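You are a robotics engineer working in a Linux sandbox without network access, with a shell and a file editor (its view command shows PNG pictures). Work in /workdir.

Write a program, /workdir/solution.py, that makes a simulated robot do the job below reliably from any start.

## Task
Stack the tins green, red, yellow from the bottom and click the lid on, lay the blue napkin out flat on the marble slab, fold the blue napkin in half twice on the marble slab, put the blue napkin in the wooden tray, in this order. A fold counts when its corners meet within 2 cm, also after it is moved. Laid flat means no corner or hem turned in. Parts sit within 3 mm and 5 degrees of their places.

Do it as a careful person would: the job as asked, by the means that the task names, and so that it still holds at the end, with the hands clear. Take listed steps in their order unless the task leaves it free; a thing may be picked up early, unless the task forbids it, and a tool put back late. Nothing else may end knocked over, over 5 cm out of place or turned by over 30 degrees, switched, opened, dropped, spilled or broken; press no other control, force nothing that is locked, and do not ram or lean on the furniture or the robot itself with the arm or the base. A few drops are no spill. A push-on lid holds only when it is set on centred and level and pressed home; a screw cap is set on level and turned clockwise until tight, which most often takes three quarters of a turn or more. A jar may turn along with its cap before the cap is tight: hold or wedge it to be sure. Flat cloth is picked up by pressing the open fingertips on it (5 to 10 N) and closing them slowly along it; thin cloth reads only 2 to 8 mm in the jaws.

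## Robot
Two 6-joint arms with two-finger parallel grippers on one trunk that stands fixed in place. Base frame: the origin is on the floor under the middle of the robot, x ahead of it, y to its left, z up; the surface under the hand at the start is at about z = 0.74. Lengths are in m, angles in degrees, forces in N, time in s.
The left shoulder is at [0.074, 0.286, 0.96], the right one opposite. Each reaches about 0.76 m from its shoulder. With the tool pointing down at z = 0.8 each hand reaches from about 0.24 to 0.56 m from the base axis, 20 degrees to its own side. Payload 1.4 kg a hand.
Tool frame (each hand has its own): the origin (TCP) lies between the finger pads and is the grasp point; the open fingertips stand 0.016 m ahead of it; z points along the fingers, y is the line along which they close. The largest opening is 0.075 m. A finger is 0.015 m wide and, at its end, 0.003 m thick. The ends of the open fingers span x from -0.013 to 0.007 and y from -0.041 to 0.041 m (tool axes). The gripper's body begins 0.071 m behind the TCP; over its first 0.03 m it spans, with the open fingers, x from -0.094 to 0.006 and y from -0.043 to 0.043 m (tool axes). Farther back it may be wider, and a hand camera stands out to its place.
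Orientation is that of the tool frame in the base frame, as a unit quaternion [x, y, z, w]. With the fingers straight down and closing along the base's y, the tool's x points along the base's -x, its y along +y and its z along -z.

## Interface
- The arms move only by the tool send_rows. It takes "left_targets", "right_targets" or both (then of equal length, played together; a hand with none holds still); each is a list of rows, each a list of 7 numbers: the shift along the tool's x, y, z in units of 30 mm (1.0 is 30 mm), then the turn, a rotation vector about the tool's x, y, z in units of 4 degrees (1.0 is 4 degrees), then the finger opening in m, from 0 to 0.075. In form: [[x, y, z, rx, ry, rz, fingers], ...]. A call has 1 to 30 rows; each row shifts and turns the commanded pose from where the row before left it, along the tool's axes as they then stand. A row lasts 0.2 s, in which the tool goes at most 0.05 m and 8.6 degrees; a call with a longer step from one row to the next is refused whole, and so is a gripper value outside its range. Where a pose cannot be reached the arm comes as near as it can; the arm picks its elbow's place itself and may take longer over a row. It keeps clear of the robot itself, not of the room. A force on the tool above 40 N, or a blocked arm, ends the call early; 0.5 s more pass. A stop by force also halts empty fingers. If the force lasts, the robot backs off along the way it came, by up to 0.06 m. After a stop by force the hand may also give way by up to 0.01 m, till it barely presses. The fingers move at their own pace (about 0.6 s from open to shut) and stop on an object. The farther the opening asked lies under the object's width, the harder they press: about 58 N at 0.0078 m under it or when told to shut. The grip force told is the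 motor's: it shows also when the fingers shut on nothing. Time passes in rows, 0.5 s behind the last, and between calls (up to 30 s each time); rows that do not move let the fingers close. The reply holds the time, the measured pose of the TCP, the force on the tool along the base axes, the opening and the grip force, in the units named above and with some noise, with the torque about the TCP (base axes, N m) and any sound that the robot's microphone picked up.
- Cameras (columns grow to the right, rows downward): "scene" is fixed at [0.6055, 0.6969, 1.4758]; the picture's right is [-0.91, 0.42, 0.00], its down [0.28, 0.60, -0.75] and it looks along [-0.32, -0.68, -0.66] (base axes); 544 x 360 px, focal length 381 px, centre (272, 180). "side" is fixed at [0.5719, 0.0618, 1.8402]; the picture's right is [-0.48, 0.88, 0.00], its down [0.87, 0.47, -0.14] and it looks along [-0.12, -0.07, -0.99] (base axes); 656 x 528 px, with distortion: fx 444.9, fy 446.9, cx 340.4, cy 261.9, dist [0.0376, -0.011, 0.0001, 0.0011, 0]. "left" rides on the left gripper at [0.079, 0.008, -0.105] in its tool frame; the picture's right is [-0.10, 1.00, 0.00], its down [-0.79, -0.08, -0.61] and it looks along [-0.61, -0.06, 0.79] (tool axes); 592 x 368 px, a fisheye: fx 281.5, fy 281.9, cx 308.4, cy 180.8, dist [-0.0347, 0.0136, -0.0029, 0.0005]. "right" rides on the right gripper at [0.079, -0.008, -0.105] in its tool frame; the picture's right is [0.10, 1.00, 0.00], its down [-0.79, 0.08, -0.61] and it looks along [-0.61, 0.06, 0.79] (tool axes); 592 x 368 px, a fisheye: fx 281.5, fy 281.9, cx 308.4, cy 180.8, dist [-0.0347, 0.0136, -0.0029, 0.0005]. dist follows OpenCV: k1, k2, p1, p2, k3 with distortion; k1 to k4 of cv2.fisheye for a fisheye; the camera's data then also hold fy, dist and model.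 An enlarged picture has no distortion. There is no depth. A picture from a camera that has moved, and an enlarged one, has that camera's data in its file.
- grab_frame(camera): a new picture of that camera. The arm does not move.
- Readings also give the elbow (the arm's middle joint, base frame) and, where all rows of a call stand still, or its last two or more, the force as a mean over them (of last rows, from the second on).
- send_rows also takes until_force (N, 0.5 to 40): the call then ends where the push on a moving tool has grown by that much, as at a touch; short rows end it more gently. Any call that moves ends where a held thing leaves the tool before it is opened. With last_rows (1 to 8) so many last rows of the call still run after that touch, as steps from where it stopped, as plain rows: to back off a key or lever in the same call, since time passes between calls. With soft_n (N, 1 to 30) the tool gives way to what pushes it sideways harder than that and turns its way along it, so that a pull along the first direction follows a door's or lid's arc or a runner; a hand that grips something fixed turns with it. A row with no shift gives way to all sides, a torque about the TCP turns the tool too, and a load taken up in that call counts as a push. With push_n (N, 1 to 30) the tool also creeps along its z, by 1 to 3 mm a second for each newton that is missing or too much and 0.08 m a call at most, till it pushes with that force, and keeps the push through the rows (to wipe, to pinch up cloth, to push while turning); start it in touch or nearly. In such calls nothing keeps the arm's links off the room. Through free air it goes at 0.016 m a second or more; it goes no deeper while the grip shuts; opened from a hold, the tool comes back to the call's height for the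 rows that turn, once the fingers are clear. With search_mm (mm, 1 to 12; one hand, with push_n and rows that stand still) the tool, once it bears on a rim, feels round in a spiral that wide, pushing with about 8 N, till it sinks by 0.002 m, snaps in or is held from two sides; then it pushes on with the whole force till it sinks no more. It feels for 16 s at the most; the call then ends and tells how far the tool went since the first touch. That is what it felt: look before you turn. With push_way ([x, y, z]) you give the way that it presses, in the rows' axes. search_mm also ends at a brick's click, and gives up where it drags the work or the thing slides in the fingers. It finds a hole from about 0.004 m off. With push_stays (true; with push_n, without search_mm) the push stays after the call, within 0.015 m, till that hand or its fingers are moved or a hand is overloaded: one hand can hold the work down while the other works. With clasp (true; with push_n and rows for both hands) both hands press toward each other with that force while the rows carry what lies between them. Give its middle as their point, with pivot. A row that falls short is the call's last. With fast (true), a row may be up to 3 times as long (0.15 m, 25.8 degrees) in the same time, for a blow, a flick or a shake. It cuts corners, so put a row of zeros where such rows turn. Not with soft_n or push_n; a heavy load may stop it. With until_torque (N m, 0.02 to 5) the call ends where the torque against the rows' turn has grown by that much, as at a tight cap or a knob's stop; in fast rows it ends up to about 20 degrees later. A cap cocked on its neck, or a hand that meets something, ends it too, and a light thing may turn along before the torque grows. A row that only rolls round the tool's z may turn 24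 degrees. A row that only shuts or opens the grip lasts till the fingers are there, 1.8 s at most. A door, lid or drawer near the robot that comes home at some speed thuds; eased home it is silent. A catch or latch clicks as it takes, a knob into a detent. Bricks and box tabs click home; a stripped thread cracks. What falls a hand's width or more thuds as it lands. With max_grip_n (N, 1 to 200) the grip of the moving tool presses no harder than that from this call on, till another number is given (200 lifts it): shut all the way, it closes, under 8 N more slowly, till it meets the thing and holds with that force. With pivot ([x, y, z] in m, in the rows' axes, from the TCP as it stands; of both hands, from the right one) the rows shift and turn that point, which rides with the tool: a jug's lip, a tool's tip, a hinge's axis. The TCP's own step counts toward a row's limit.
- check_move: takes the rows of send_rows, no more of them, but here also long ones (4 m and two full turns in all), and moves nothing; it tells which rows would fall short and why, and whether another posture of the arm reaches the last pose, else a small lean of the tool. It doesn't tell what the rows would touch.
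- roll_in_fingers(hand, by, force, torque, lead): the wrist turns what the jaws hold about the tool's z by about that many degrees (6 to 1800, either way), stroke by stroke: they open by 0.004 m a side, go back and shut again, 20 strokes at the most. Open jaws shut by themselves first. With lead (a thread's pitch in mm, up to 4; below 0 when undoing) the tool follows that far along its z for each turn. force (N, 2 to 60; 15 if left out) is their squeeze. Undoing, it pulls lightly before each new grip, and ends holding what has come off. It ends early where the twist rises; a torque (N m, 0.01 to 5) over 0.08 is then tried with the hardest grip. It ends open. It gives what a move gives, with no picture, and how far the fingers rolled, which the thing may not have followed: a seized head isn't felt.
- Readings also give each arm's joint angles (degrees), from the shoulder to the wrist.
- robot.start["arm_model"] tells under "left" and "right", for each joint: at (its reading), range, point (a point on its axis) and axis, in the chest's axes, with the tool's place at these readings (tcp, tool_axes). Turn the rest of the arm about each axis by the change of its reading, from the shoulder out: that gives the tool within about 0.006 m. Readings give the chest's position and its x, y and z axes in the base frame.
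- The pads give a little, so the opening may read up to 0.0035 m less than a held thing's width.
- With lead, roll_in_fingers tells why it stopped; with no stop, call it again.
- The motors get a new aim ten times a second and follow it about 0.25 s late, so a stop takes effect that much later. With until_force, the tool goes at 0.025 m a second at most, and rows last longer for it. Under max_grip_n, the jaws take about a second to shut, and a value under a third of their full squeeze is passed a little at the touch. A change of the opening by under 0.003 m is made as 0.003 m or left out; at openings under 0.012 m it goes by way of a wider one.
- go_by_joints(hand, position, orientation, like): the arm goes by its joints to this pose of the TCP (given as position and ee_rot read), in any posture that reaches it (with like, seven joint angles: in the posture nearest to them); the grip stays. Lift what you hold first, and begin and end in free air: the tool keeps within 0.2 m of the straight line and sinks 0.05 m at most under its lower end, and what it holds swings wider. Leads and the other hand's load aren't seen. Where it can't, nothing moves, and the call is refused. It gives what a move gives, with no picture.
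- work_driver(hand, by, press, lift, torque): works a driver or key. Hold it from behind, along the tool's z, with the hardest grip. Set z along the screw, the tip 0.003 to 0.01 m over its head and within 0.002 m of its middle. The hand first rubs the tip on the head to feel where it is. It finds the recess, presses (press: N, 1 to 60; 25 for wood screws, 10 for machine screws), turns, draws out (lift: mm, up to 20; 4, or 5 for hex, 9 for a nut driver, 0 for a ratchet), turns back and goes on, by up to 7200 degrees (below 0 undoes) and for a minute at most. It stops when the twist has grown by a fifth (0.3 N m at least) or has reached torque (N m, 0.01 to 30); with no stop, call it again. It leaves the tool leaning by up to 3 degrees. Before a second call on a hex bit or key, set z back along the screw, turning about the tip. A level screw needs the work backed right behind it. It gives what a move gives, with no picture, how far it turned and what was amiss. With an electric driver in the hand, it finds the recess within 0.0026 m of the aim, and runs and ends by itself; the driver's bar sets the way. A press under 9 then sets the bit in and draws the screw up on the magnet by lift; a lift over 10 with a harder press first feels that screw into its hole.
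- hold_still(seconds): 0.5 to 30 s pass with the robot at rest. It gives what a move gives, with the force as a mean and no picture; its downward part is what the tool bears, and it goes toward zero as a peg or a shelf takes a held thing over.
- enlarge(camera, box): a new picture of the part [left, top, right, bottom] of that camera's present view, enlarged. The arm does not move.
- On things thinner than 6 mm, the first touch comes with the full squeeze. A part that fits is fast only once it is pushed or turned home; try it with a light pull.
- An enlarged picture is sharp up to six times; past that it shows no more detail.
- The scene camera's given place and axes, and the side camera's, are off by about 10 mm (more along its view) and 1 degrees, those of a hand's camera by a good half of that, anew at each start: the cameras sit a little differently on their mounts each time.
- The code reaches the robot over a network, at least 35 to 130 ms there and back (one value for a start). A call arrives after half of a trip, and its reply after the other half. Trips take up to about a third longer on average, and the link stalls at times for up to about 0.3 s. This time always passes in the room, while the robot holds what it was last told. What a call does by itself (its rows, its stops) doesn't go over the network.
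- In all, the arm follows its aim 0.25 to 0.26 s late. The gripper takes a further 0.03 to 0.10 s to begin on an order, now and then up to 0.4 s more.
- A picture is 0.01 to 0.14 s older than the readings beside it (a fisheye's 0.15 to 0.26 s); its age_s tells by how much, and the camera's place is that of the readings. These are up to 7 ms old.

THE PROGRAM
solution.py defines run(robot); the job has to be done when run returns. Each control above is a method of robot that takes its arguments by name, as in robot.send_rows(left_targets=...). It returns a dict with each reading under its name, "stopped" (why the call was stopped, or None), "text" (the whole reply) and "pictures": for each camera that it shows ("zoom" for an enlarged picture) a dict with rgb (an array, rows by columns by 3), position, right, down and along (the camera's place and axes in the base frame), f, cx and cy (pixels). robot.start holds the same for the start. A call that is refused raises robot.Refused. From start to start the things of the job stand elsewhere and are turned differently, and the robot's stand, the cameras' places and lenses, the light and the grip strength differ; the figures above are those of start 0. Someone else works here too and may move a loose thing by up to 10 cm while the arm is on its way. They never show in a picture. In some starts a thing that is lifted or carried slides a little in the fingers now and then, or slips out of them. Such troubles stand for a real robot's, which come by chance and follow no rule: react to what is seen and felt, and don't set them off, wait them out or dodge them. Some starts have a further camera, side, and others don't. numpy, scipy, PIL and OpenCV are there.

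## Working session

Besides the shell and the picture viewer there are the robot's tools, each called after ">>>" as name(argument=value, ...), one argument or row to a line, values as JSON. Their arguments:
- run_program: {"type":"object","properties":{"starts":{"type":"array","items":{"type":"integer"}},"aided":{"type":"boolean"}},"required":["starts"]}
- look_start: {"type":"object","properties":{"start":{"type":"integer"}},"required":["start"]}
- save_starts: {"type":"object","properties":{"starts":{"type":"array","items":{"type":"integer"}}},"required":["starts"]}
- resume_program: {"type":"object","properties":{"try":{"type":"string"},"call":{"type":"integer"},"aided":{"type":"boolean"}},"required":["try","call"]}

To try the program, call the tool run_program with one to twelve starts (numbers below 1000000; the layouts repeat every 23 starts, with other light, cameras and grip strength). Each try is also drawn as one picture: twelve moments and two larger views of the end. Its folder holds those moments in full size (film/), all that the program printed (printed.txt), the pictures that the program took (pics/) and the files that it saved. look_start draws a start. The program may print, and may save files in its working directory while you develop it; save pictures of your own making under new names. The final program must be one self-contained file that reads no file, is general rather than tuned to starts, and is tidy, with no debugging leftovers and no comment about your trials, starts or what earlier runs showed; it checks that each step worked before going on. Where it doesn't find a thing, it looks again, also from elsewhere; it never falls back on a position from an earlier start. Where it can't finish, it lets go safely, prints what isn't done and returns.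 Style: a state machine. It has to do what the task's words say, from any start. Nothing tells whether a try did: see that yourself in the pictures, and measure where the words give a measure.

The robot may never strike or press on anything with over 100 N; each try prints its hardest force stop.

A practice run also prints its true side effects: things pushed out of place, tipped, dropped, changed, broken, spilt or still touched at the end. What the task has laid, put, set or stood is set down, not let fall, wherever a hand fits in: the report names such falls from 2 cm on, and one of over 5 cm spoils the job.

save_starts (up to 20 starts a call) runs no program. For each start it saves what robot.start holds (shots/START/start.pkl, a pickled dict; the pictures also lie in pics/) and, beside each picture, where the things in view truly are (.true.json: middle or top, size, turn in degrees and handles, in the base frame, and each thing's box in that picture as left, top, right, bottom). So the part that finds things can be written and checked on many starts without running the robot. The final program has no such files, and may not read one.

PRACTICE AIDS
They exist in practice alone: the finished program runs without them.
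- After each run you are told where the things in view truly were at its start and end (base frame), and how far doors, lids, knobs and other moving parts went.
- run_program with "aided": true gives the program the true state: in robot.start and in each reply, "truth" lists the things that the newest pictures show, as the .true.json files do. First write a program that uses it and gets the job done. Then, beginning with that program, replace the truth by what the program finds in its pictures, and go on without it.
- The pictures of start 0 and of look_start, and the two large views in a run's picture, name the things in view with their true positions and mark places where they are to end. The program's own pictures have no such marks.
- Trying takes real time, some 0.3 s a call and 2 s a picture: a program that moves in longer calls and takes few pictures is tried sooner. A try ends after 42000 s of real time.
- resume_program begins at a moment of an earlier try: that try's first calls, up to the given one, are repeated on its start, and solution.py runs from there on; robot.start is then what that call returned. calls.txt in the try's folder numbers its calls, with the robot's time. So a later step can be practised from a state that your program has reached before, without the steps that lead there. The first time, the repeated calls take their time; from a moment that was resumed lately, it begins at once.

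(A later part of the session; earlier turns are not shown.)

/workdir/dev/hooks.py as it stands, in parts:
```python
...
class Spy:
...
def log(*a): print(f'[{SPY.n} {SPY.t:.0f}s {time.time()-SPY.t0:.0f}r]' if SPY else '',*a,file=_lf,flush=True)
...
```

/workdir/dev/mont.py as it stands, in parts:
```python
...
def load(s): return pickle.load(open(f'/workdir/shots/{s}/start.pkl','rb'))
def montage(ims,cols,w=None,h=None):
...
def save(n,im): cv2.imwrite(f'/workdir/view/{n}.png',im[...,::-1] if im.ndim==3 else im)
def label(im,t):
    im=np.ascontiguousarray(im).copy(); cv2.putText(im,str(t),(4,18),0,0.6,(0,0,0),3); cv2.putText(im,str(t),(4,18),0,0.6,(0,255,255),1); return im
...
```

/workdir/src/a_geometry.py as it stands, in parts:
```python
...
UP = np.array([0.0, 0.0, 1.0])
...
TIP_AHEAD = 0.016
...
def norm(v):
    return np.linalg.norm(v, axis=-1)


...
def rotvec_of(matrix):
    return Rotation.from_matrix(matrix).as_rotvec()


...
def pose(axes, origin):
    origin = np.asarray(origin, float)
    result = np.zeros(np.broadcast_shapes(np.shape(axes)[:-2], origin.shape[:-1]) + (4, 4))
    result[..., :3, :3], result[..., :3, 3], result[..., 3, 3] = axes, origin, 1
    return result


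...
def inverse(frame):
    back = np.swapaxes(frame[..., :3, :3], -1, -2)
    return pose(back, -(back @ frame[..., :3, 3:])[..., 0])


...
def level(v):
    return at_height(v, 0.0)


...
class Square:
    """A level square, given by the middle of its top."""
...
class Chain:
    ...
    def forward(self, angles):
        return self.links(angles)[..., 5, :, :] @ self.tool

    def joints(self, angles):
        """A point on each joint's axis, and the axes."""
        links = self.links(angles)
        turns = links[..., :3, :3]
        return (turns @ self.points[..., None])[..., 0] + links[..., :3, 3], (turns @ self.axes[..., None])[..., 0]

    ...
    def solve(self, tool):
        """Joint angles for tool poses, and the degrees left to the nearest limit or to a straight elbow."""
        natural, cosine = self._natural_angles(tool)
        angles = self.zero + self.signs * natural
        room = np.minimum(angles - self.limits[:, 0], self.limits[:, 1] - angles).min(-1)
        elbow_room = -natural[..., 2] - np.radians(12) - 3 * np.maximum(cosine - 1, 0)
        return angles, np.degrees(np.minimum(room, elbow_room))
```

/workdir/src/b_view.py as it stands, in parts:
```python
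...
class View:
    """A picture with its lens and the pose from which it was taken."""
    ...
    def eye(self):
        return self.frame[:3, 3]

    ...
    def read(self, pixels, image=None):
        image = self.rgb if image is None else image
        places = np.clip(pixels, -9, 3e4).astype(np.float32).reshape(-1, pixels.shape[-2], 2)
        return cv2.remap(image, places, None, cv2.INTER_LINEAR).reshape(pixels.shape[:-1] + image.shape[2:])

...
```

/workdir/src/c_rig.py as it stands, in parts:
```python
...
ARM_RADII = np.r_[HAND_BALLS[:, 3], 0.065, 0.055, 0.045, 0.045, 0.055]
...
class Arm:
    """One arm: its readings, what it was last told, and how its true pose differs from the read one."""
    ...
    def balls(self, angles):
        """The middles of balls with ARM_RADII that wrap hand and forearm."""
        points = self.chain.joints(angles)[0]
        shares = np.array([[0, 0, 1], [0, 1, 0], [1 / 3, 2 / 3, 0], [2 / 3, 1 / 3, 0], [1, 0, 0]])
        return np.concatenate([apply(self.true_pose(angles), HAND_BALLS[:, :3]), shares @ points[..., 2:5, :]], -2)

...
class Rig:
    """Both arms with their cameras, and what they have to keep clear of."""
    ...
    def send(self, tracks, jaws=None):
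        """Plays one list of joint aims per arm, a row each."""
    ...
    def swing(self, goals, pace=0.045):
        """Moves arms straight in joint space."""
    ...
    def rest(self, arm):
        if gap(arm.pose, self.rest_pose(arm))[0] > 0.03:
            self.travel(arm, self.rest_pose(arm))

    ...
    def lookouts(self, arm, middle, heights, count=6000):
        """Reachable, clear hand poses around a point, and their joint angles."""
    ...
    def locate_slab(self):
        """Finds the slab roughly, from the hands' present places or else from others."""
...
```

```bash
cd /workdir && cat dev/hooks.py dev/mkexp.sh dev/mont.py dev/m.py dev/summ.py exp/cal3.py; ls runs runs/010_start17 runs/010_start17/v runs/010_start7/v
```

```text
# ================================================================ DEV HOOKS
import pickle, time, os, traceback, copy
np.set_printoptions(precision=4, suppress=True, linewidth=180)
_lf = open('log.txt', 'a') if '/runs/' in os.getcwd() else None
class Spy:
    def __init__(s, robot, n=0):
        s._r=robot; s.n=n; s.start=robot.start; s.Refused=robot.Refused; s.truth={}; s.t=robot.start.get('time',0); s.see(robot.start); s.t0=time.time()
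    def see(s,r):
        for t in r.get('truth') or []: s.truth[t['name']]=t
        s.t=r.get('time',s.t); s.last=r
    def __getattr__(s, name):
        f=getattr(s._r,name)
        def call(**k):
            s.n+=1; r=f(**k); s.see(r)
            extra=[l for l in r['text'].splitlines() if not l.startswith(('time','left','right','chest','taken')) and 'f, cx' not in l]
            if extra or r['stopped']: log('  REPLY',name,r['stopped'],extra)
            return r
        return call
SPY=None; SHOTS=[]
def log(*a): print(f'[{SPY.n} {SPY.t:.0f}s {time.time()-SPY.t0:.0f}r]' if SPY else '',*a,file=_lf,flush=True)
def keep(view,tag='',**k):
    v=copy.copy(view); v.rgb=view.rgb.astype(np.uint8)
    os.makedirs('v',exist_ok=True); pickle.dump(dict(view=v.__dict__,tag=tag,n=SPY.n,truth=copy.deepcopy(SPY.truth),**k),open(f'v/{SPY.n:04d}.pkl','wb'))
def _wrap(cls,name,after):
    f=getattr(cls,name)
    def g(self,*a,**k):
        r=f(self,*a,**k); after(self,r,*a,**k); return r
    setattr(cls,name,g)
_keep=lambda rig,v,arm,*a,**k: keep(v,arm.name,hand=arm.pose,opening=arm.opening,slab=rig.slab.__dict__)
_wrap(Rig,'snapshot',_keep); _wrap(Rig,'look',_keep)
_FIX={}
def fixed(cam,c,r,tag=''):
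    if cam not in _FIX: _FIX[cam]=View(SPY.grab_frame(camera=cam)['pictures'][cam])
    v=_FIX[cam]; px=v.project(np.array(c)+r*np.r_[np.eye(3),-np.eye(3)])
    box=np.clip(np.r_[px.min(0),px.max(0)],0,np.r_[v.size,v.size]).round().astype(int).tolist()
    try: keep(View(SPY.enlarge(camera=cam,box=box)['pictures']['zoom']),cam+' '+str(tag))
    except SPY.Refused as e: log('refused',e)
def tru(n): return [t for k,t in SPY.truth.items() if n in k][0]
#!/bin/bash
cd /workdir; cat "$@" > solution.py; python3 -m py_compile solution.py
import pickle,cv2,numpy as np,sys
def load(s): return pickle.load(open(f'/workdir/shots/{s}/start.pkl','rb'))
def montage(ims,cols,w=None,h=None):
    w=w or max(i.shape[1] for i in ims); h=h or max(i.shape[0] for i in ims)
    rows=(len(ims)+cols-1)//cols
    M=np.zeros((rows*h,cols*w,3),np.uint8)
    for k,i in enumerate(ims):
        if i.ndim==2: i=np.dstack([i]*3)
        s=min(w/i.shape[1],h/i.shape[0])
        if s!=1: i=cv2.resize(i,(int(i.shape[1]*s),int(i.shape[0]*s)),interpolation=cv2.INTER_AREA if s<1 else cv2.INTER_CUBIC)
        M[k//cols*h:k//cols*h+i.shape[0],k%cols*w:k%cols*w+i.shape[1]]=i
    return M
def save(n,im): cv2.imwrite(f'/workdir/view/{n}.png',im[...,::-1] if im.ndim==3 else im)
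def label(im,t):
    im=np.ascontiguousarray(im).copy(); cv2.putText(im,str(t),(4,18),0,0.6,(0,0,0),3); cv2.putText(im,str(t),(4,18),0,0.6,(0,255,255),1); return im
if __name__=='__main__':
    save('scenes',montage([label(load(s)['pictures']['scene']['rgb'],s) for s in range(20)],4,480,318))
    print([s for s in range(40) if 'side' not in load(s)['pictures']])
    save('sides',montage([label(load(s)['pictures']['side']['rgb'],s) for s in range(22) if 'side' in load(s)['pictures']][:16],4,480,386))
#!/usr/bin/env python3
# montage of files: m.py out cols w h files...
import sys,cv2,os
sys.path.insert(0,'/workdir/dev')
from mont import *
out,cols,w,h=sys.argv[1],*map(int,sys.argv[2:5])
save(out,montage([label(cv2.imread(f)[...,::-1],os.path.basename(f)[:-4]) for f in sys.argv[5:]],cols,w,h))
import pickle,json,glob,numpy as np
def truth(s):
    T={}
    for f in glob.glob(f'/workdir/shots/{s}/pics/*.true.json'):
        for t in json.load(open(f))['things']: T[t['name']]=t
    return T
if __name__=='__main__':
  for s in range(40):
    d=pickle.load(open(f'shots/{s}/start.pkl','rb'))
    T=truth(s)
    print('---',s, list(d['pictures']), [(p['rgb'].shape[:2],np.round(p['position'],2).tolist(),p['f']) for c,p in d['pictures'].items()], d['left_position'],d['right_position'],d['chest position'])
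    for n,t in T.items():
        print('   ',n,{k:v for k,v in t.items() if k not in('name','box','corners','tilt')})
def run(robot):
    global SPY
    SPY=robot=Spy(robot); rig=Rig(robot)
    try:
        rig.locate_slab(); log(rig.slab,tru('marble'))
        t=time.process_time(); rig.calibrate(); log(rig.slab,time.process_time()-t)
        for arm in rig.arms: log(arm.name,(arm.errors/Arm.SPREAD).round(1))
        for n in ('green','red','yellow','lid'): rig.posts[n]=(at_height(tru(n)['centre'],0.786),0.045)
        for arm in rig.arms:
            rig.rest(rig.other(arm))
            for d in ([-.13,.13],[.13,.13],[.13,-.13],[-.13,-.13]):
                p=rig.slab.centre+level(d); P=hand_pose(p,np.full(9,arm.outward(p)),np.radians(np.arange(5,50,5)))
                c=rig.strain(arm,P)+rig.strain(arm,shifted(P,0.08*UP))+np.arange(9)*.05
                if not np.isfinite(c.min()): continue
                P=P[c.argmin()]; arm.jaw=0.03; rig.travel(arm,shifted(P,0.08*UP)); arm.play*=0; a=arm.tip; rig.look(arm,ring(p,0.12)); a=arm.tip-a
                rig.go(arm,shifted(P,0.012*UP)); n=SPY.n; rig.settle({arm:shifted(P,0.012*UP)}); g=gap(arm.pose,shifted(P,0.012*UP)); n=SPY.n-n
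                rig.go(arm,shifted(P,-0.004*UP),0.01); low=apply(arm.pose,[0.0058,0,0])[2]-rig.slab.centre[2]
                log(arm.name,d,'tilt',5+5*c.argmin(),'look shift',(a*1e3).round(1),'settle',n,round(g[0]*1e3,1),'touch',round(low*1e3,1),arm.force)
                rig.go(arm,shifted(P,0.08*UP))
            for n in ('green','red','yellow','lid','lunch tray'):
                p=np.array(tru(n).get('centre',tru(n).get('top')))
                if arm.distance(p)<0.55: rig.go_look(arm,ring(p,0.15)); rig.look(arm,ring(p,0.075))
    except Exception: log(traceback.format_exc())
runs:
003_start0
004_start1
004_start13
004_start16
005_start1
006_start1
007_start1
008_start1
009_start1
009_start2
009_start6
010_start17
010_start7

runs/010_start17:
calls.txt
film
film.png
log.txt
pics
printed.txt
solution.py
v

runs/010_start17/v:
0006.pkl
0008.pkl
0010.pkl
0012.pkl
0014.pkl
0016.pkl
0018.pkl
0020.pkl
0022.pkl
0024.pkl
0026.pkl
0028.pkl
0030.pkl
0032.pkl

runs/010_start7/v:
0006.pkl
0008.pkl
0010.pkl
0012.pkl
0014.pkl
0016.pkl
0019.pkl
0021.pkl
0023.pkl
0025.pkl
0027.pkl
0030.pkl
0032.pkl
0034.pkl
0036.pkl
0038.pkl
0040.pkl
0042.pkl
0044.pkl
0046.pkl
0049.pkl
0051.pkl
0054.pkl
0060.pkl
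0067.pkl
0076.pkl
0089.pkl
0090.pkl
0093.pkl
0094.pkl
0096.pkl
0097.pkl
0099.pkl
0100.pkl
0103.pkl
```

```bash
cd /workdir && cat runs/010_start17/log.txt; cat runs/010_start7/log.txt; cat > dev/lib.py <<'EOF'
import sys,glob,pickle,os
sys.path.insert(0,'/workdir/dev')
from mont import *
for _f in sorted(glob.glob('/workdir/src/*.py')): exec(compile(open(_f).read(),_f,'exec'))
np.set_printoptions(precision=4, suppress=True, linewidth=180)
def lv(f):
    d=pickle.load(open(f,'rb')); v=View.__new__(View); v.__dict__=d['view']; v.rgb=v.rgb.astype(np.float32); d['v']=v
    if 'slab' in d: d['slab']=Square(**d['slab'])
    return d
def rundir(r): return sorted(glob.glob(f'/workdir/runs/{r}')+glob.glob(f'/workdir/runs/{r}_*'))[0]
def views(r,lo=0,hi=99999): return [lv(f) for f in sorted(glob.glob(rundir(r)+'/v/*.pkl')) if lo<=int(os.path.basename(f)[:4])<=hi]
def u8(a): return np.ascontiguousarray(np.clip(a,0,255).astype(np.uint8))
EOF
cat > dev/v.py <<'EOF'
#!/usr/bin/env python3
# v.py run lo hi [cols size tagfilter]
from lib import *
a=sys.argv[1:]
vs=views(a[0],int(a[1]),int(a[2])); cols=int(a[3]) if len(a)>3 else 4; sz=int(a[4]) if len(a)>4 else 400
if len(a)>5: vs=[d for d in vs if any(t in d['tag'] for t in a[5].split(','))]
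print(len(vs)); save('v',montage([label(u8(d['v'].rgb),f"{d['n']} {d['tag']}") for d in vs],cols,sz,sz))
EOF
chmod +x dev/v.py; dev/v.py 010_start17 22 32 3 450
```

```text
[3 0s 2r] Square(centre=array([ 0.514, -0.152,  0.75 ]), yaw=np.float64(0.0), side=0.37) {'name': 'marble slab', 'top': [0.51, -0.11, 0.75], 'size': [0.37, 0.37], 'yaw': -90.0}
[32 28s 28r] Traceback (most recent call last):
  File "solution.py", line 827, in run
    t=time.process_time(); rig.calibrate(); log(rig.slab,time.process_time()-t)
                           ~~~~~~~~~~~~~^^
  File "solution.py", line 756, in calibrate
    tips.append(self.measure_fingertips(arm))
                ~~~~~~~~~~~~~~~~~~~~~~~^^^^^
  File "solution.py", line 723, in measure_fingertips
    raise Setback(f"the {arm.name} fingertips cannot be made out")
<run_path>.Setback: the left fingertips cannot be made out

[3 0s 2r] Square(centre=array([0.458, 0.304, 0.75 ]), yaw=np.float64(0.0), side=0.37) {'name': 'marble slab', 'top': [0.46, 0.29, 0.75], 'size': [0.37, 0.37], 'yaw': -90.0}
[50 68s 54r]   REPLY send_rows None ['the right forearm leant on something, up to 5 N']
[51 68s 60r] Square(centre=array([0.4582, 0.2925, 0.7519]), yaw=np.float64(0.014452428920280017), side=0.37) 7.344441595
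[51 68s 60r] left [-1.  -0.6 -0.3  0.5 -0.5  0.3  0.   0.8 -0.1 -0.2  0.1  0.1 -1.7 -1.4 -0.6 -0.8  0.9  1.1  0.6  0.2 -0.7]
[51 68s 60r] right [ 0.9 -1.2  0.4 -0.6  0.7  0.5  0.   1.8  0.2 -0.2  0.5  0.1 -0.8  1.5  2.2 -0.6 -1.1  3.  -4.2  3.8  2.3]
[57 83s 68r] left [-0.13, 0.13] tilt 20 look shift [-1.3 -0.3 -0.4] settle 1 0.9 touch -0.5 [-1.4  0.4 11.8]
[64 90s 73r] left [0.13, 0.13] tilt 20 look shift [-0.2  1.6  1.4] settle 2 0.5 touch 1.5 [-1.1  0.2  4.5]
[73 99s 78r] left [0.13, -0.13] tilt 20 look shift [-0.4  0.4  0.2] settle 4 0.8 touch 0.2 [ 2.6 -1.3  6.3]
[86 111s 86r] left [-0.13, -0.13] tilt 5 look shift [ 0.2  1.4 -0.5] settle 8 0.6 touch 0.6 [0.5 0.4 6.9]
[104 143s 109r] Traceback (most recent call last):
  File "solution.py", line 837, in run
    rig.go(arm,shifted(P,0.012*UP)); n=SPY.n; rig.settle({arm:shifted(P,0.012*UP)}); g=gap(arm.pose,shifted(P,0.012*UP)); n=SPY.n-n
    ~~~~~~^^^^^^^^^^^^^^^^^^^^^^^^^
  File "solution.py", line 578, in go
    self.follow({arm: [target]}, pace)
    ~~~~~~~~~~~^^^^^^^^^^^^^^^^^^^^^^^
  File "solution.py", line 575, in follow
    self.send(tracks)
    ~~~~~~~~~^^^^^^^^
  File "solution.py", line 543, in send
    reply = self.robot.send_rows(**{arm.name + "_targets": rows[arm][first:first + 30].tolist() for arm in rows})
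  File "solution.py", line 797, in call
    s.n+=1; r=f(**k); s.see(r)
              ~^^^^^
           ~~~~~~~~~~~~^^
Refused: row 1 steps farther than a row can; nothing moved

6
```

View /workdir/view/v.png

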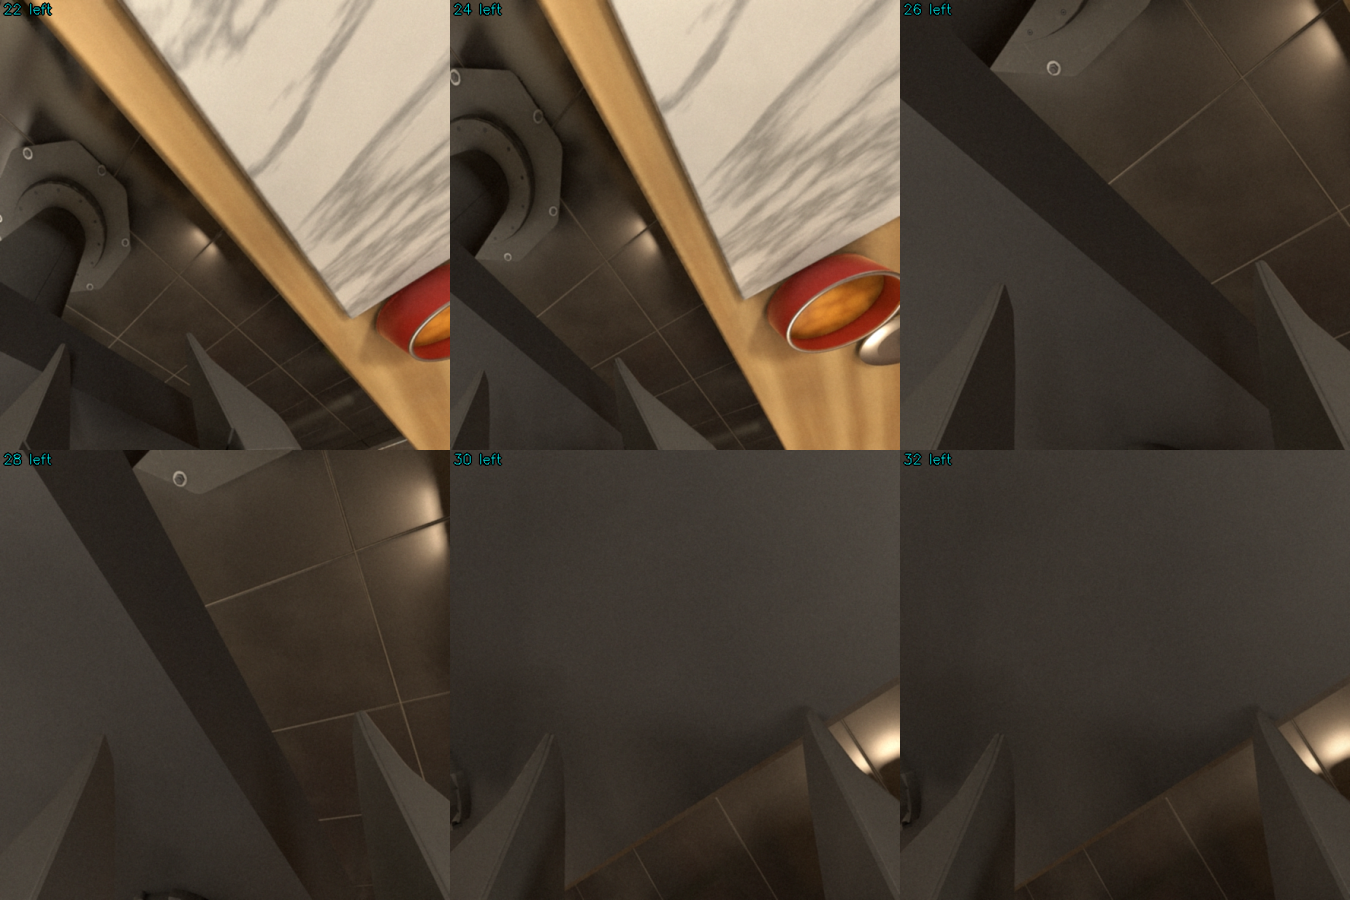

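```bash
cd /workdir && cut -c1-260 runs/010_start17/calls.txt | head -40; cat > /tmp/t.py <<'EOF'
import sys; sys.path.insert(0,'/workdir/dev')
from lib import *
st=load(17)
arm=Arm('left',st)
for d in views('010_start17'):
    a,r=arm.chain.solve(d['hand']); print(d['n'],d['hand'][:3,3],np.degrees(a).round(0),r.round(0))
print(np.degrees(arm.chain.limits))
EOF
python3 /tmp/t.py; dev/v.py 010_start17 0 22 5 380
```

```text
1 0.1 s grab_frame
2 0.2 s grab_frame
3 0.3 s grab_frame
4 2.4 s send_rows
5 4.7 s send_rows
6 4.8 s enlarge
7 6.7 s send_rows
8 6.8 s enlarge
9 8.3 s send_rows
10 8.4 s enlarge
11 10.5 s send_rows
12 10.6 s enlarge
13 12.3 s send_rows
14 12.4 s enlarge
15 14.0 s send_rows
16 14.1 s enlarge
17 18.0 s send_rows
18 18.1 s enlarge
19 19.4 s send_rows
20 19.4 s enlarge
21 20.3 s send_rows
22 20.4 s enlarge
23 21.6 s send_rows
24 21.7 s enlarge
25 22.6 s send_rows
26 22.7 s enlarge
27 23.9 s send_rows
28 24.0 s enlarge
29 26.8 s send_rows
30 26.9 s enlarge
31 27.7 s send_rows
32 27.8 s enlarge
6 [ 0.3571 -0.0179  0.937 ] [ 47.  10. 106.  36. 104.  91.] 27.0
8 [0.3085 0.1606 0.8764] [ -1.  -6. 149.  12.  52.  57.] 26.0
10 [0.2241 0.121  0.9537] [ 45. -50. 149.  40. 100.  92.] 26.0
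12 [0.111  0.0972 0.9907] [100. -47. 137.  60. 130.  91.] 27.0
14 [0.1092 0.0299 1.0304] [ 99. -17. 111.  65. 132.  63.] 23.0
16 [0.1243 0.1438 0.9456] [ 68. -65. 149.  56. 102.  60.] 23.0
18 [ 0.2594 -0.1025  0.8966] [ 64.  35.  73.  62.  80. -59.] 26.0
20 [ 0.2024 -0.092   0.8533] [ 75.  36.  82.  58.  90. -61.] 30.0
22 [ 0.2019 -0.0903  0.8506] [ 75.  36.  83.  57.  90. -61.] 31.0
24 [ 0.1979 -0.1391  0.9176] [ 74.  53.  38.  87.  82. -54.] 1.0
26 [ 0.1998 -0.1409  0.916 ] [ 74.  54.  37.  87.  82. -54.] 1.0
28 [ 0.2039 -0.1169  0.915 ] [ 69.  52.  41.  88.  77. -41.] 0.0
30 [ 0.1411 -0.0909  0.8824] [60. 43. 77. 66. 49. 15.] 22.0
32 [ 0.1411 -0.0909  0.8823] [60. 43. 77. 66. 49. 15.] 22.0
[[-148.  173.]
 [ -88.  118.]
 [   2.  175.]
 [ -88.   88.]
 [   2.  178.]
 [-118.  118.]]
9
```

View /workdir/view/v.png

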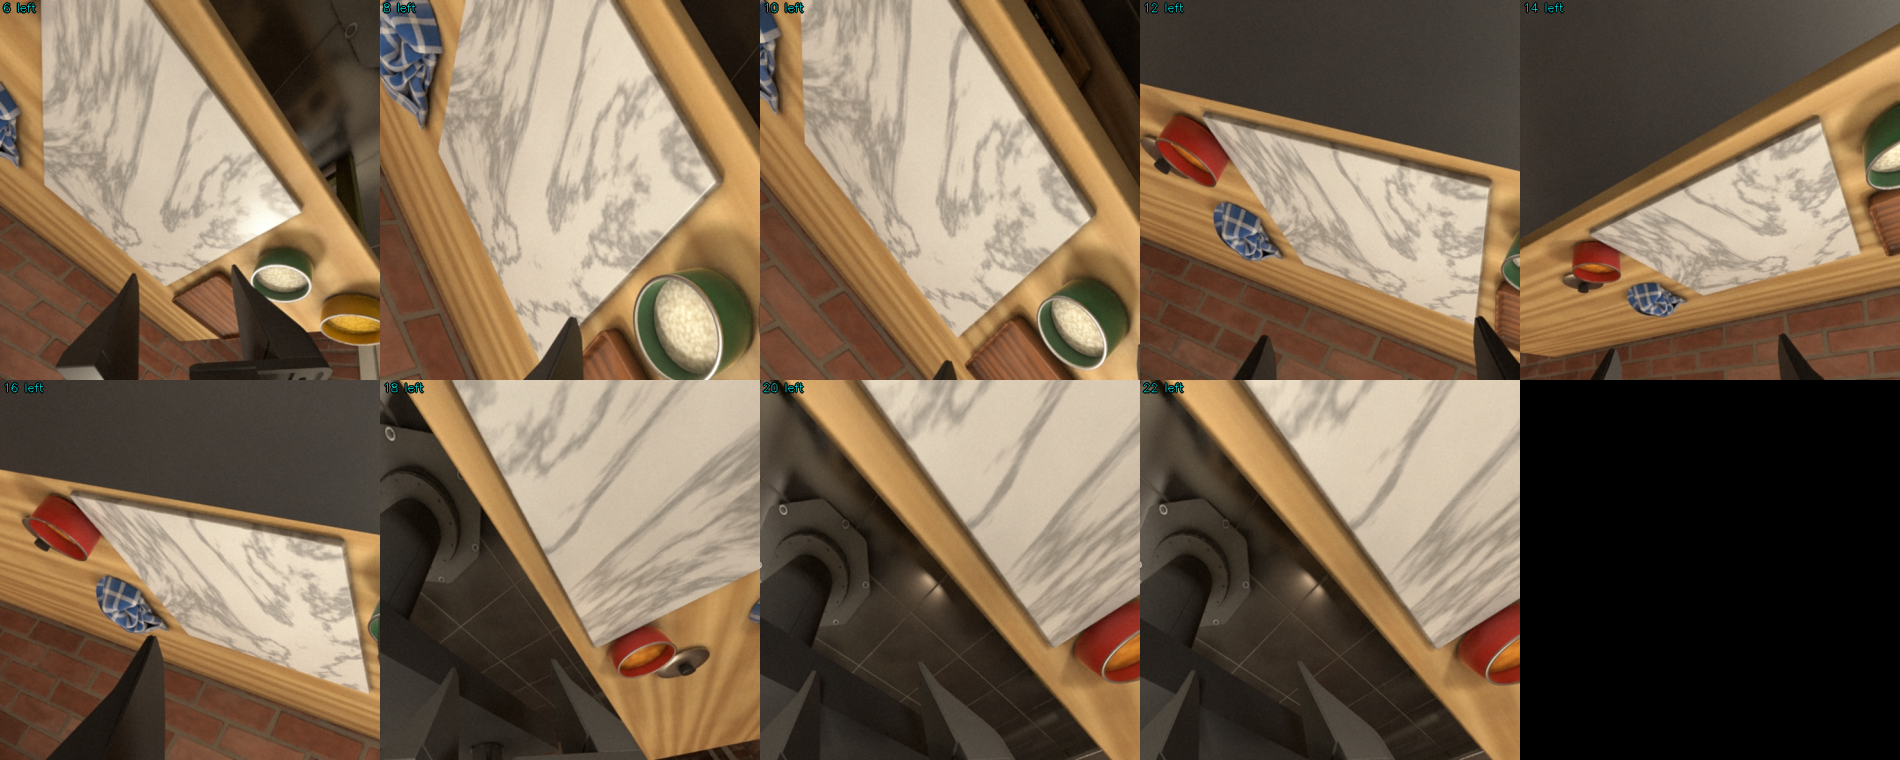

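```bash
cd /workdir && python3 - <<'EOF'
import re
s=open('dev/hooks.py').read()
s=s.replace("""if not l.startswith(('time','left','right','chest','taken')) and 'f, cx' not in l]""","""if not l.startswith(('time','left_','right_','chest','taken')) and 'f, cx' not in l]""")
s=s.replace("""s.t0=time.time()""","""s.t0=time.time(); print(time.strftime('%H:%M:%S'),file=_lf)""")
open('dev/hooks.py','w').write(s)
EOF
cat > exp/probe.py <<'EOF'
def run(robot):
    global SPY
    SPY=robot=Spy(robot); rig=Rig(robot)
    try:
        rig.locate_slab(); rig.rest(rig.right); rig.rest(rig.left)
        arm=rig.left; out=[]
        poses,angles=rig.lookouts(arm,rig.slab.centre,(0.0,0.45),count=500)
        log(len(poses))
        for P,a in list(zip(poses,angles))[:130]:
            tr=np.linspace(arm.aim,a,4)
            ps=arm.chain.forward(tr)@pose(np.eye(3),-TIP_AHEAD*UP); st=inverse(ps[:-1])@ps[1:]
            rows=np.c_[st[:,:3,3]/.03,np.degrees(rotvec_of(st[:,:3,:3]))/4,[.075]*3]
            r=robot._r.check_move(left_targets=rows.tolist())
            log(np.degrees(a).round(0),P[:3,3].round(2),repr(r['text'][:200]))
        a=arm.aim.copy(); a[2]=np.radians(160); a[1]=np.radians(-40); rig.swing({arm:a}); log(SPY.last['text'],[k for k in SPY.last])
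        log(np.degrees(arm.angles))
        rig.send({arm:[arm.aim]}); log(np.degrees(arm.angles))
    except Exception: log(traceback.format_exc())
    log(time.strftime('%H:%M:%S'))
EOF
dev/mkexp.sh src/[abc]_*.py dev/hooks.py exp/probe.py
```

```text
(no output)
```

>>> run_program(
  starts=[17,7,1],
)

```text
start 17: the program ran to its end; ended at 18 s after 137 calls; force stops 0; side effects: none; picture: runs/011_start17/film.png
truly, at the start (base frame, m): green tiffin tin middle [0.399, 0.152, 0.763], turned -108.0 degrees; red tiffin tin middle [0.382, -0.341, 0.763], turned -87.0 degrees; yellow tiffin tin middle [0.355, 0.289, 0.763], turned -124.0 degrees; tiffin lid middle [0.452, -0.467, 0.754], turned 94.0 degrees; blue napkin middle [0.628, -0.393, 0.762], its own corners [[0.625, -0.359, 0.741], [0.715, -0.406, 0.741], [0.668, -0.347, 0.76], [0.572, -0.343, 0.741]], 15% lying open; marble slab top [0.51, -0.11, 0.75], turned -90.0 degrees; lunch tray top [0.606, 0.217, 0.745], turned -86.0 degrees; wooden tray middle [0.606, 0.217, 0.751], turned -86.0 degrees
truly, at the end (base frame, m): green tiffin tin middle [0.399, 0.152, 0.763], turned -108.0 degrees; red tiffin tin middle [0.382, -0.341, 0.763], turned -87.0 degrees; yellow tiffin tin middle [0.355, 0.289, 0.763], turned -124.0 degrees; tiffin lid middle [0.452, -0.467, 0.754], turned 94.0 degrees; blue napkin middle [0.628, -0.393, 0.762], its own corners [[0.625, -0.359, 0.741], [0.715, -0.406, 0.741], [0.668, -0.347, 0.76], [0.572, -0.343, 0.741]], 15% lying open; marble slab top [0.51, -0.11, 0.75], turned -90.0 degrees; lunch tray top [0.606, 0.217, 0.745], turned -86.0 degrees

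start 7: the program ran to its end; ended at 22 s after 137 calls; force stops 0; side effects: none; picture: runs/011_start7/film.png
truly, at the start (base frame, m): green tiffin tin middle [0.336, 0.523, 0.763], turned 39.0 degrees; red tiffin tin middle [0.386, 0.044, 0.763], turned -122.0 degrees; yellow tiffin tin middle [0.346, 0.654, 0.763], turned -77.0 degrees; tiffin lid middle [0.442, -0.085, 0.754], turned 172.0 degrees; blue napkin middle [0.638, 0.003, 0.763], its own corners [[0.634, 0.024, 0.741], [0.712, -0.054, 0.741], [0.673, 0.046, 0.741], [0.528, 0.056, 0.742]], 17% lying open; marble slab top [0.46, 0.29, 0.75], turned -90.0 degrees; lunch tray top [0.53, 0.602, 0.745], turned -90.0 degrees; wooden tray middle [0.53, 0.602, 0.751], turned -90.0 degrees
truly, at the end (base frame, m): green tiffin tin middle [0.336, 0.523, 0.763], turned 39.0 degrees; red tiffin tin middle [0.386, 0.044, 0.763], turned -122.0 degrees; yellow tiffin tin middle [0.346, 0.654, 0.763], turned -77.0 degrees; tiffin lid middle [0.442, -0.085, 0.754], turned 172.0 degrees; blue napkin middle [0.638, 0.003, 0.763], its own corners [[0.634, 0.024, 0.741], [0.712, -0.054, 0.741], [0.673, 0.046, 0.741], [0.528, 0.056, 0.742]], 17% lying open; marble slab top [0.46, 0.29, 0.75], turned -90.0 degrees; lunch tray top [0.53, 0.602, 0.745], turned -90.0 degrees

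start 1: the program ran to its end; ended at 20 s after 137 calls; force stops 0; side effects: none; picture: runs/011_start1/film.png
truly, at the start (base frame, m): green tiffin tin middle [0.3, 0.24, 0.763], turned -172.0 degrees; red tiffin tin middle [0.258, -0.249, 0.763], turned -91.0 degrees; yellow tiffin tin middle [0.304, 0.374, 0.763], turned -49.0 degrees; tiffin lid middle [0.275, -0.375, 0.754], turned -51.0 degrees; blue napkin middle [0.548, -0.281, 0.763], its own corners [[0.548, -0.266, 0.741], [0.613, -0.341, 0.743], [0.574, -0.261, 0.79], [0.461, -0.209, 0.741]], 17% lying open; marble slab top [0.41, -0.01, 0.75], turned -90.0 degrees; lunch tray top [0.501, 0.319, 0.745], turned -91.0 degrees; wooden tray middle [0.501, 0.319, 0.751], turned -91.0 degrees
truly, at the end (base frame, m): green tiffin tin middle [0.3, 0.24, 0.763], turned -172.0 degrees; red tiffin tin middle [0.258, -0.249, 0.763], turned -91.0 degrees; yellow tiffin tin middle [0.304, 0.374, 0.763], turned -49.0 degrees; tiffin lid middle [0.275, -0.375, 0.754], turned -51.0 degrees; blue napkin middle [0.548, -0.281, 0.763], its own corners [[0.548, -0.266, 0.741], [0.613, -0.341, 0.743], [0.574, -0.261, 0.79], [0.461, -0.209, 0.741]], 17% lying open; marble slab top [0.41, -0.01, 0.75], turned -90.0 degrees; lunch tray top [0.501, 0.319, 0.745], turned -91.0 degrees; wooden tray middle [0.501, 0.319, 0.751], turned -91.0 degrees
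```

```bash
cd /workdir && for s in 17 7 1; do head -1 runs/011_start$s/log.txt; tail -1 runs/011_start$s/log.txt; done; head -5 runs/011_start17/log.txt | cut -c1-250; cat runs/011_start*/log.txt | grep -i "short" | grep -v "no row" | cut -c1-200 | head -50; tail -24 runs/011_start17/log.txt | cut -c1-400
```

```text
05:28:06
[7 18s 18r] 05:28:24
05:28:05
[7 22s 19r] 05:28:24
05:28:05
[7 20s 19r] 05:28:23
05:28:06
[4 2s 3r]   REPLY send_rows None ["right joints allow a turn about the tool's z of: [120.0, -120.0]"]
[5 5s 4r]   REPLY send_rows None ["left joints allow a turn about the tool's z of: [120.0, -120.0]"]
[5 5s 4r] 199
[5 5s 5r] [ 95. -13. 124.  54.  93. -81.] [0.09 0.03 0.94] 'every row is in reach'
[6 19s 18r]   REPLY send_rows None ["left hand out of reach, approached as far as the arm can: row 5 (row 5: the arm would meet the robot's body; short by 0.014 m and 1.0 degrees)", "left joints allow
left hand out of reach, approached as far as the arm can: row 5 (row 5: the arm would meet the robot's body; short by 0.014 m and 1.0 degrees)
[6 17s 17r]   REPLY send_rows None ["left hand out of reach, approached as far as the arm can: row 5 (row 5: the arm would meet the robot's body; short by 0.017 m and 2.0 degrees)", "left joints allow
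left hand out of reach, approached as far as the arm can: row 5 (row 5: the arm would meet the robot's body; short by 0.017 m and 2.0 degrees)
[5 6s 8r] [-30.   3. 159. -27. 100.  -8.] [0.31 0.49 0.8 ] "left hand would fall short: row 3 (row 3: the arm would meet the robot's body; short by 0.004 m and 1.0 degrees; no clear posture reaches th
[6 21s 18r]   REPLY send_rows None ["left hand out of reach, approached as far as the arm can: row 5 (row 5: the arm would meet the robot's body; short by 0.018 m and 2.0 degrees)", "left joints allow
left hand out of reach, approached as far as the arm can: row 5 (row 5: the arm would meet the robot's body; short by 0.018 m and 2.0 degrees)
left_position: [0.1557, 0.3821, 0.9391]
left_ee_rot: [-0.343, 0.938, 0.016, 0.042]
left_wrist_force: [1.1, 0.2, 0.9]
left_wrist_torque: [-0.06, 0.06, 0.06]
left_opening: 0.075
left_finger_force: 0.1
left_joint angles: [-40.5, -27.8, 0.0, 134.1, 68.6, 90.1, -0.3]
left_elbow: [-0.019, 0.233, 1.1929]
left hand out of reach, approached as far as the arm can: row 5 (row 5: the arm would meet the robot's body; short by 0.017 m and 2.0 degrees)
right_position: [0.2625, -0.4696, 1.0437]
right_ee_rot: [0.336, 0.921, -0.065, 0.184]
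right_wrist_force: [0.6, 0.1, 0.2]
right_wrist_torque: [-0.01, 0.0, 0.02]
right_opening: 0.075
right_finger_force: 0.0
right_joint angles: [-40.1, -11.2, 0.0, 100.4, 68.3, 89.9, 0.1]
right_elbow: [0.0362, -0.2799, 1.2189]
left joints allow a turn about the tool's z of: [90.0, -70.0]
chest position: [-0.0001, -0.0, 0.96]
chest axes: [[1.0, 0.0, 0.0], [0.0, 1.0, 0.0], [0.0, 0.0, 1.0]] ['stopped', 'text', 'time', 'left_position', 'left_ee_rot', 'left_wrist_force', 'left_wrist_torque', 'left_opening', 'left_finger_force', 'left_joint angles', 'left_elbow', 'left hand out of reach, approached as far as the arm can', 'right_position', 'right_ee_rot', 'right_wrist_force', 'right_wrist_torque', 'right_opening', 'right_fi
[6 17s 17r] [-40.4487 -27.9069 134.1455  68.6066  90.0471  -0.2803]
[7 18s 18r]   REPLY send_rows None ["left joints allow a turn about the tool's z of: [90.0, -70.0]"]
[7 18s 18r] [-40.4487 -27.9069 134.1455  68.6066  90.0471  -0.2803]
[7 18s 18r] 05:28:24
```

```bash
cd /workdir && python3 - <<'EOF'
import re,glob
rows=[]
for f in glob.glob('runs/011_start*/log.txt'):
    for l in open(f):
        m=re.match(r"\[.*?\] \[(.*?)\] \[(.*?)\] (.*)",l)
        if m: rows.append(([float(x) for x in m[1].split()],m[2],m[3]))
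print(len(rows),sum('every' in r[2] for r in rows))
for r in sorted(rows,key=lambda r:r[0][2]):
    if r[0][2]>138 or 'every' not in r[2]: print(r[0],r[1],r[2][:150])
EOF
```

```text
390 389
[-9.0, -43.0, 139.0, 45.0, 125.0, 63.0] 0.27 0.41 0.98 'every row is in reach'
[34.0, -43.0, 139.0, 45.0, 125.0, 63.0] 0.29 0.23 0.98 'every row is in reach'
[37.0, -43.0, 139.0, 45.0, 125.0, 63.0] 0.29 0.22 0.98 'every row is in reach'
[45.0, -3.0, 140.0, 8.0, 108.0, -9.0] 0.33 0.12 0.86 'every row is in reach'
[-11.0, 12.0, 140.0, 18.0, 52.0, -98.0] 0.36 0.28 0.79 'every row is in reach'
[-9.0, 12.0, 140.0, 18.0, 52.0, -98.0] 0.36 0.27 0.79 'every row is in reach'
[12.0, -34.0, 141.0, 65.0, 66.0, -79.0] 0.2  0.24 0.91 'every row is in reach'
[-28.0, -0.0, 141.0, 36.0, 94.0, 51.0] 0.25 0.38 0.81 'every row is in reach'
[-29.0, 15.0, 143.0, -26.0, 84.0, 96.0] 0.46 0.45 0.85 'every row is in reach'
[14.0, 15.0, 143.0, -26.0, 84.0, 96.0] 0.46 0.14 0.85 'every row is in reach'
[17.0, 15.0, 143.0, -26.0, 84.0, 97.0] 0.45 0.12 0.85 'every row is in reach'
[-56.0, -12.0, 144.0, 24.0, 62.0, 74.0] 0.31 0.45 0.89 'every row is in reach'
[-11.0, 3.0, 144.0, -5.0, 61.0, -66.0] 0.42 0.32 0.84 'every row is in reach'
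[-13.0, -12.0, 144.0, 24.0, 62.0, 74.0] 0.34 0.24 0.89 'every row is in reach'
[32.0, 3.0, 144.0, -5.0, 61.0, -66.0] 0.34 0.07 0.84 'every row is in reach'
[-11.0, -12.0, 144.0, 24.0, 62.0, 74.0] 0.34 0.23 0.89 'every row is in reach'
[35.0, 3.0, 144.0, -5.0, 61.0, -66.0] 0.33 0.05 0.84 'every row is in reach'
[7.0, -2.0, 145.0, 18.0, 86.0, -29.0] 0.31 0.28 0.81 'every row is in reach'
[10.0, -2.0, 145.0, 18.0, 86.0, -29.0] 0.31 0.26 0.81 'every row is in reach'
[0.0, 9.0, 146.0, 24.0, 94.0, -69.0] 0.27 0.35 0.77 'every row is in reach'
[-22.0, -37.0, 148.0, 40.0, 55.0, -62.0] 0.28 0.31 0.91 'every row is in reach'
[10.0, 17.0, 148.0, -13.0, 95.0, -8.0] 0.36 0.27 0.74 'every row is in reach'
[21.0, -37.0, 148.0, 40.0, 55.0, -62.0] 0.23 0.16 0.91 'every row is in reach'
[24.0, -37.0, 148.0, 40.0, 55.0, -62.0] 0.22 0.15 0.91 'every row is in reach'
[-29.0, -7.0, 149.0, 8.0, 54.0, -0.0] 0.34 0.33 0.85 'every row is in reach'
[4.0, 12.0, 150.0, -22.0, 103.0, -50.0] 0.41 0.35 0.8  'every row is in reach'
[47.0, 12.0, 150.0, -22.0, 103.0, -50.0] 0.35 0.1  0.8  'every row is in reach'
[50.0, 12.0, 150.0, -22.0, 103.0, -50.0] 0.34 0.09 0.8  'every row is in reach'
[-0.0, -12.0, 152.0, 4.0, 62.0, -37.0] 0.35 0.24 0.85 'every row is in reach'
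[3.0, -12.0, 152.0, 4.0, 62.0, -37.0] 0.34 0.23 0.85 'every row is in reach'
[-9.0, 16.0, 154.0, 5.0, 60.0, 54.0] 0.26 0.21 0.77 'every row is in reach'
[-10.0, -6.0, 155.0, 7.0, 73.0, -77.0] 0.32 0.34 0.8  'every row is in reach'
[-15.0, 5.0, 159.0, -22.0, 96.0, 81.0] 0.38 0.36 0.8  'every row is in reach'
[-30.0, 3.0, 159.0, -27.0, 100.0, -8.0] 0.31 0.49 0.8  "left hand would fall short: row 3 (row 3: the arm would meet the robot's body; short by 0.004 m and 1.0 degrees; no clear posture reaches the last po
[27.0, 5.0, 159.0, -22.0, 96.0, 81.0] 0.34 0.13 0.8  'every row is in reach'
[12.0, 3.0, 159.0, -26.0, 100.0, -8.0] 0.38 0.27 0.8  'every row is in reach'
[30.0, 5.0, 159.0, -22.0, 96.0, 81.0] 0.33 0.12 0.8  'every row is in reach'
[15.0, 3.0, 159.0, -27.0, 100.0, -8.0] 0.37 0.25 0.8  'every row is in reach'
[7.0, 12.0, 166.0, -34.0, 88.0, 52.0] 0.32 0.23 0.75 'every row is in reach'
[9.0, 12.0, 166.0, -34.0, 88.0, 52.0] 0.32 0.22 0.75 'every row is in reach'
```

```bash
cd /workdir && grep -h "^\[7\|^\[6" runs/011_start*/log.txt | grep -v REPLY | cut -c1-100; cat > /tmp/t.py <<'EOF'
import sys; sys.path.insert(0,'/workdir/dev')
from lib import *
class R: start=load(17)
rig=Rig(R); arm=rig.left
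def parts(a):
    a=np.radians(a); balls=arm.balls(a); j=arm.chain.joints(a)[0]; cam=balls[2]
    ua=np.linspace(j[1],j[2],5)
    print(np.degrees(a).round(0),'cam-ua',norm(cam-ua).min().round(3),'trunk',(norm(np.maximum(balls-(arm.chain.foot+[.08,0,-.02]),0)[...,::2])-ARM_RADII).min().round(3),'cam rel foot r,z',norm(level(cam-arm.chain.foot)).round(3),cam[2].round(3),cam[0].round(3))
print(arm.chain.foot,arm.chain.points)
for a in ([-40.4,-27.9,134.1,68.6,90,0],[-30,3,159,-27,100,-8],[12,3,159,-26,100,-8],[-29,-7,149,8,54,0],[7,-2,145,18,86,-29],[-28,0,141,36,94,51]): parts(np.array(a,float))
EOF
python3 /tmp/t.py
```

```text
[6 19s 18r] time: 19.4
[6 19s 18r] [-39.9445 -27.263  134.0814  68.3647  89.8405   0.1931]
[7 20s 19r] [-39.9445 -27.263  134.0814  68.3647  89.8405   0.1931]
[7 20s 19r] 05:28:23
[6 17s 17r] time: 16.8
[6 17s 17r] [-40.4487 -27.9069 134.1455  68.6066  90.0471  -0.2803]
[7 18s 18r] [-40.4487 -27.9069 134.1455  68.6066  90.0471  -0.2803]
[7 18s 18r] 05:28:24
[6 21s 18r] time: 21.4
[6 21s 18r] [-40.0321 -27.5548 133.9072  68.2886  89.9982  -0.0145]
[7 22s 19r] [-40.172  -27.5501 133.9043  68.2817  89.987   -0.1147]
[7 22s 19r] 05:28:24
[0.0599 0.3    0.9191] [[0.0599 0.3    0.9191]
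 [0.074  0.2858 0.96  ]
 [0.1341 0.2257 1.21  ]
 [0.3123 0.0473 1.2133]
 [0.3126 0.047  1.1393]
 [0.3126 0.047  1.1393]]
[-40. -28. 134.  69.  90.   0.] cam-ua 0.052 trunk 0.026 cam rel foot r,z 0.038 1.037 0.089
[-30.   3. 159. -27. 100.  -8.] cam-ua 0.203 trunk 0.031 cam rel foot r,z 0.176 0.83 0.196
[ 12.   3. 159. -26. 100.  -8.] cam-ua 0.2 trunk 0.067 cam rel foot r,z 0.172 0.83 0.232
[-29.  -7. 149.   8.  54.   0.] cam-ua 0.141 trunk 0.036 cam rel foot r,z 0.146 0.897 0.201
[  7.  -2. 145.  18.  86. -29.] cam-ua 0.154 trunk 0.05 cam rel foot r,z 0.16 0.898 0.215
[-28.   0. 141.  36.  94.  51.] cam-ua 0.163 trunk 0.057 cam rel foot r,z 0.176 0.926 0.236
```

```bash
cd /workdir && dev/v.py 010_start7 89 100 3 592
```

```text
8
```

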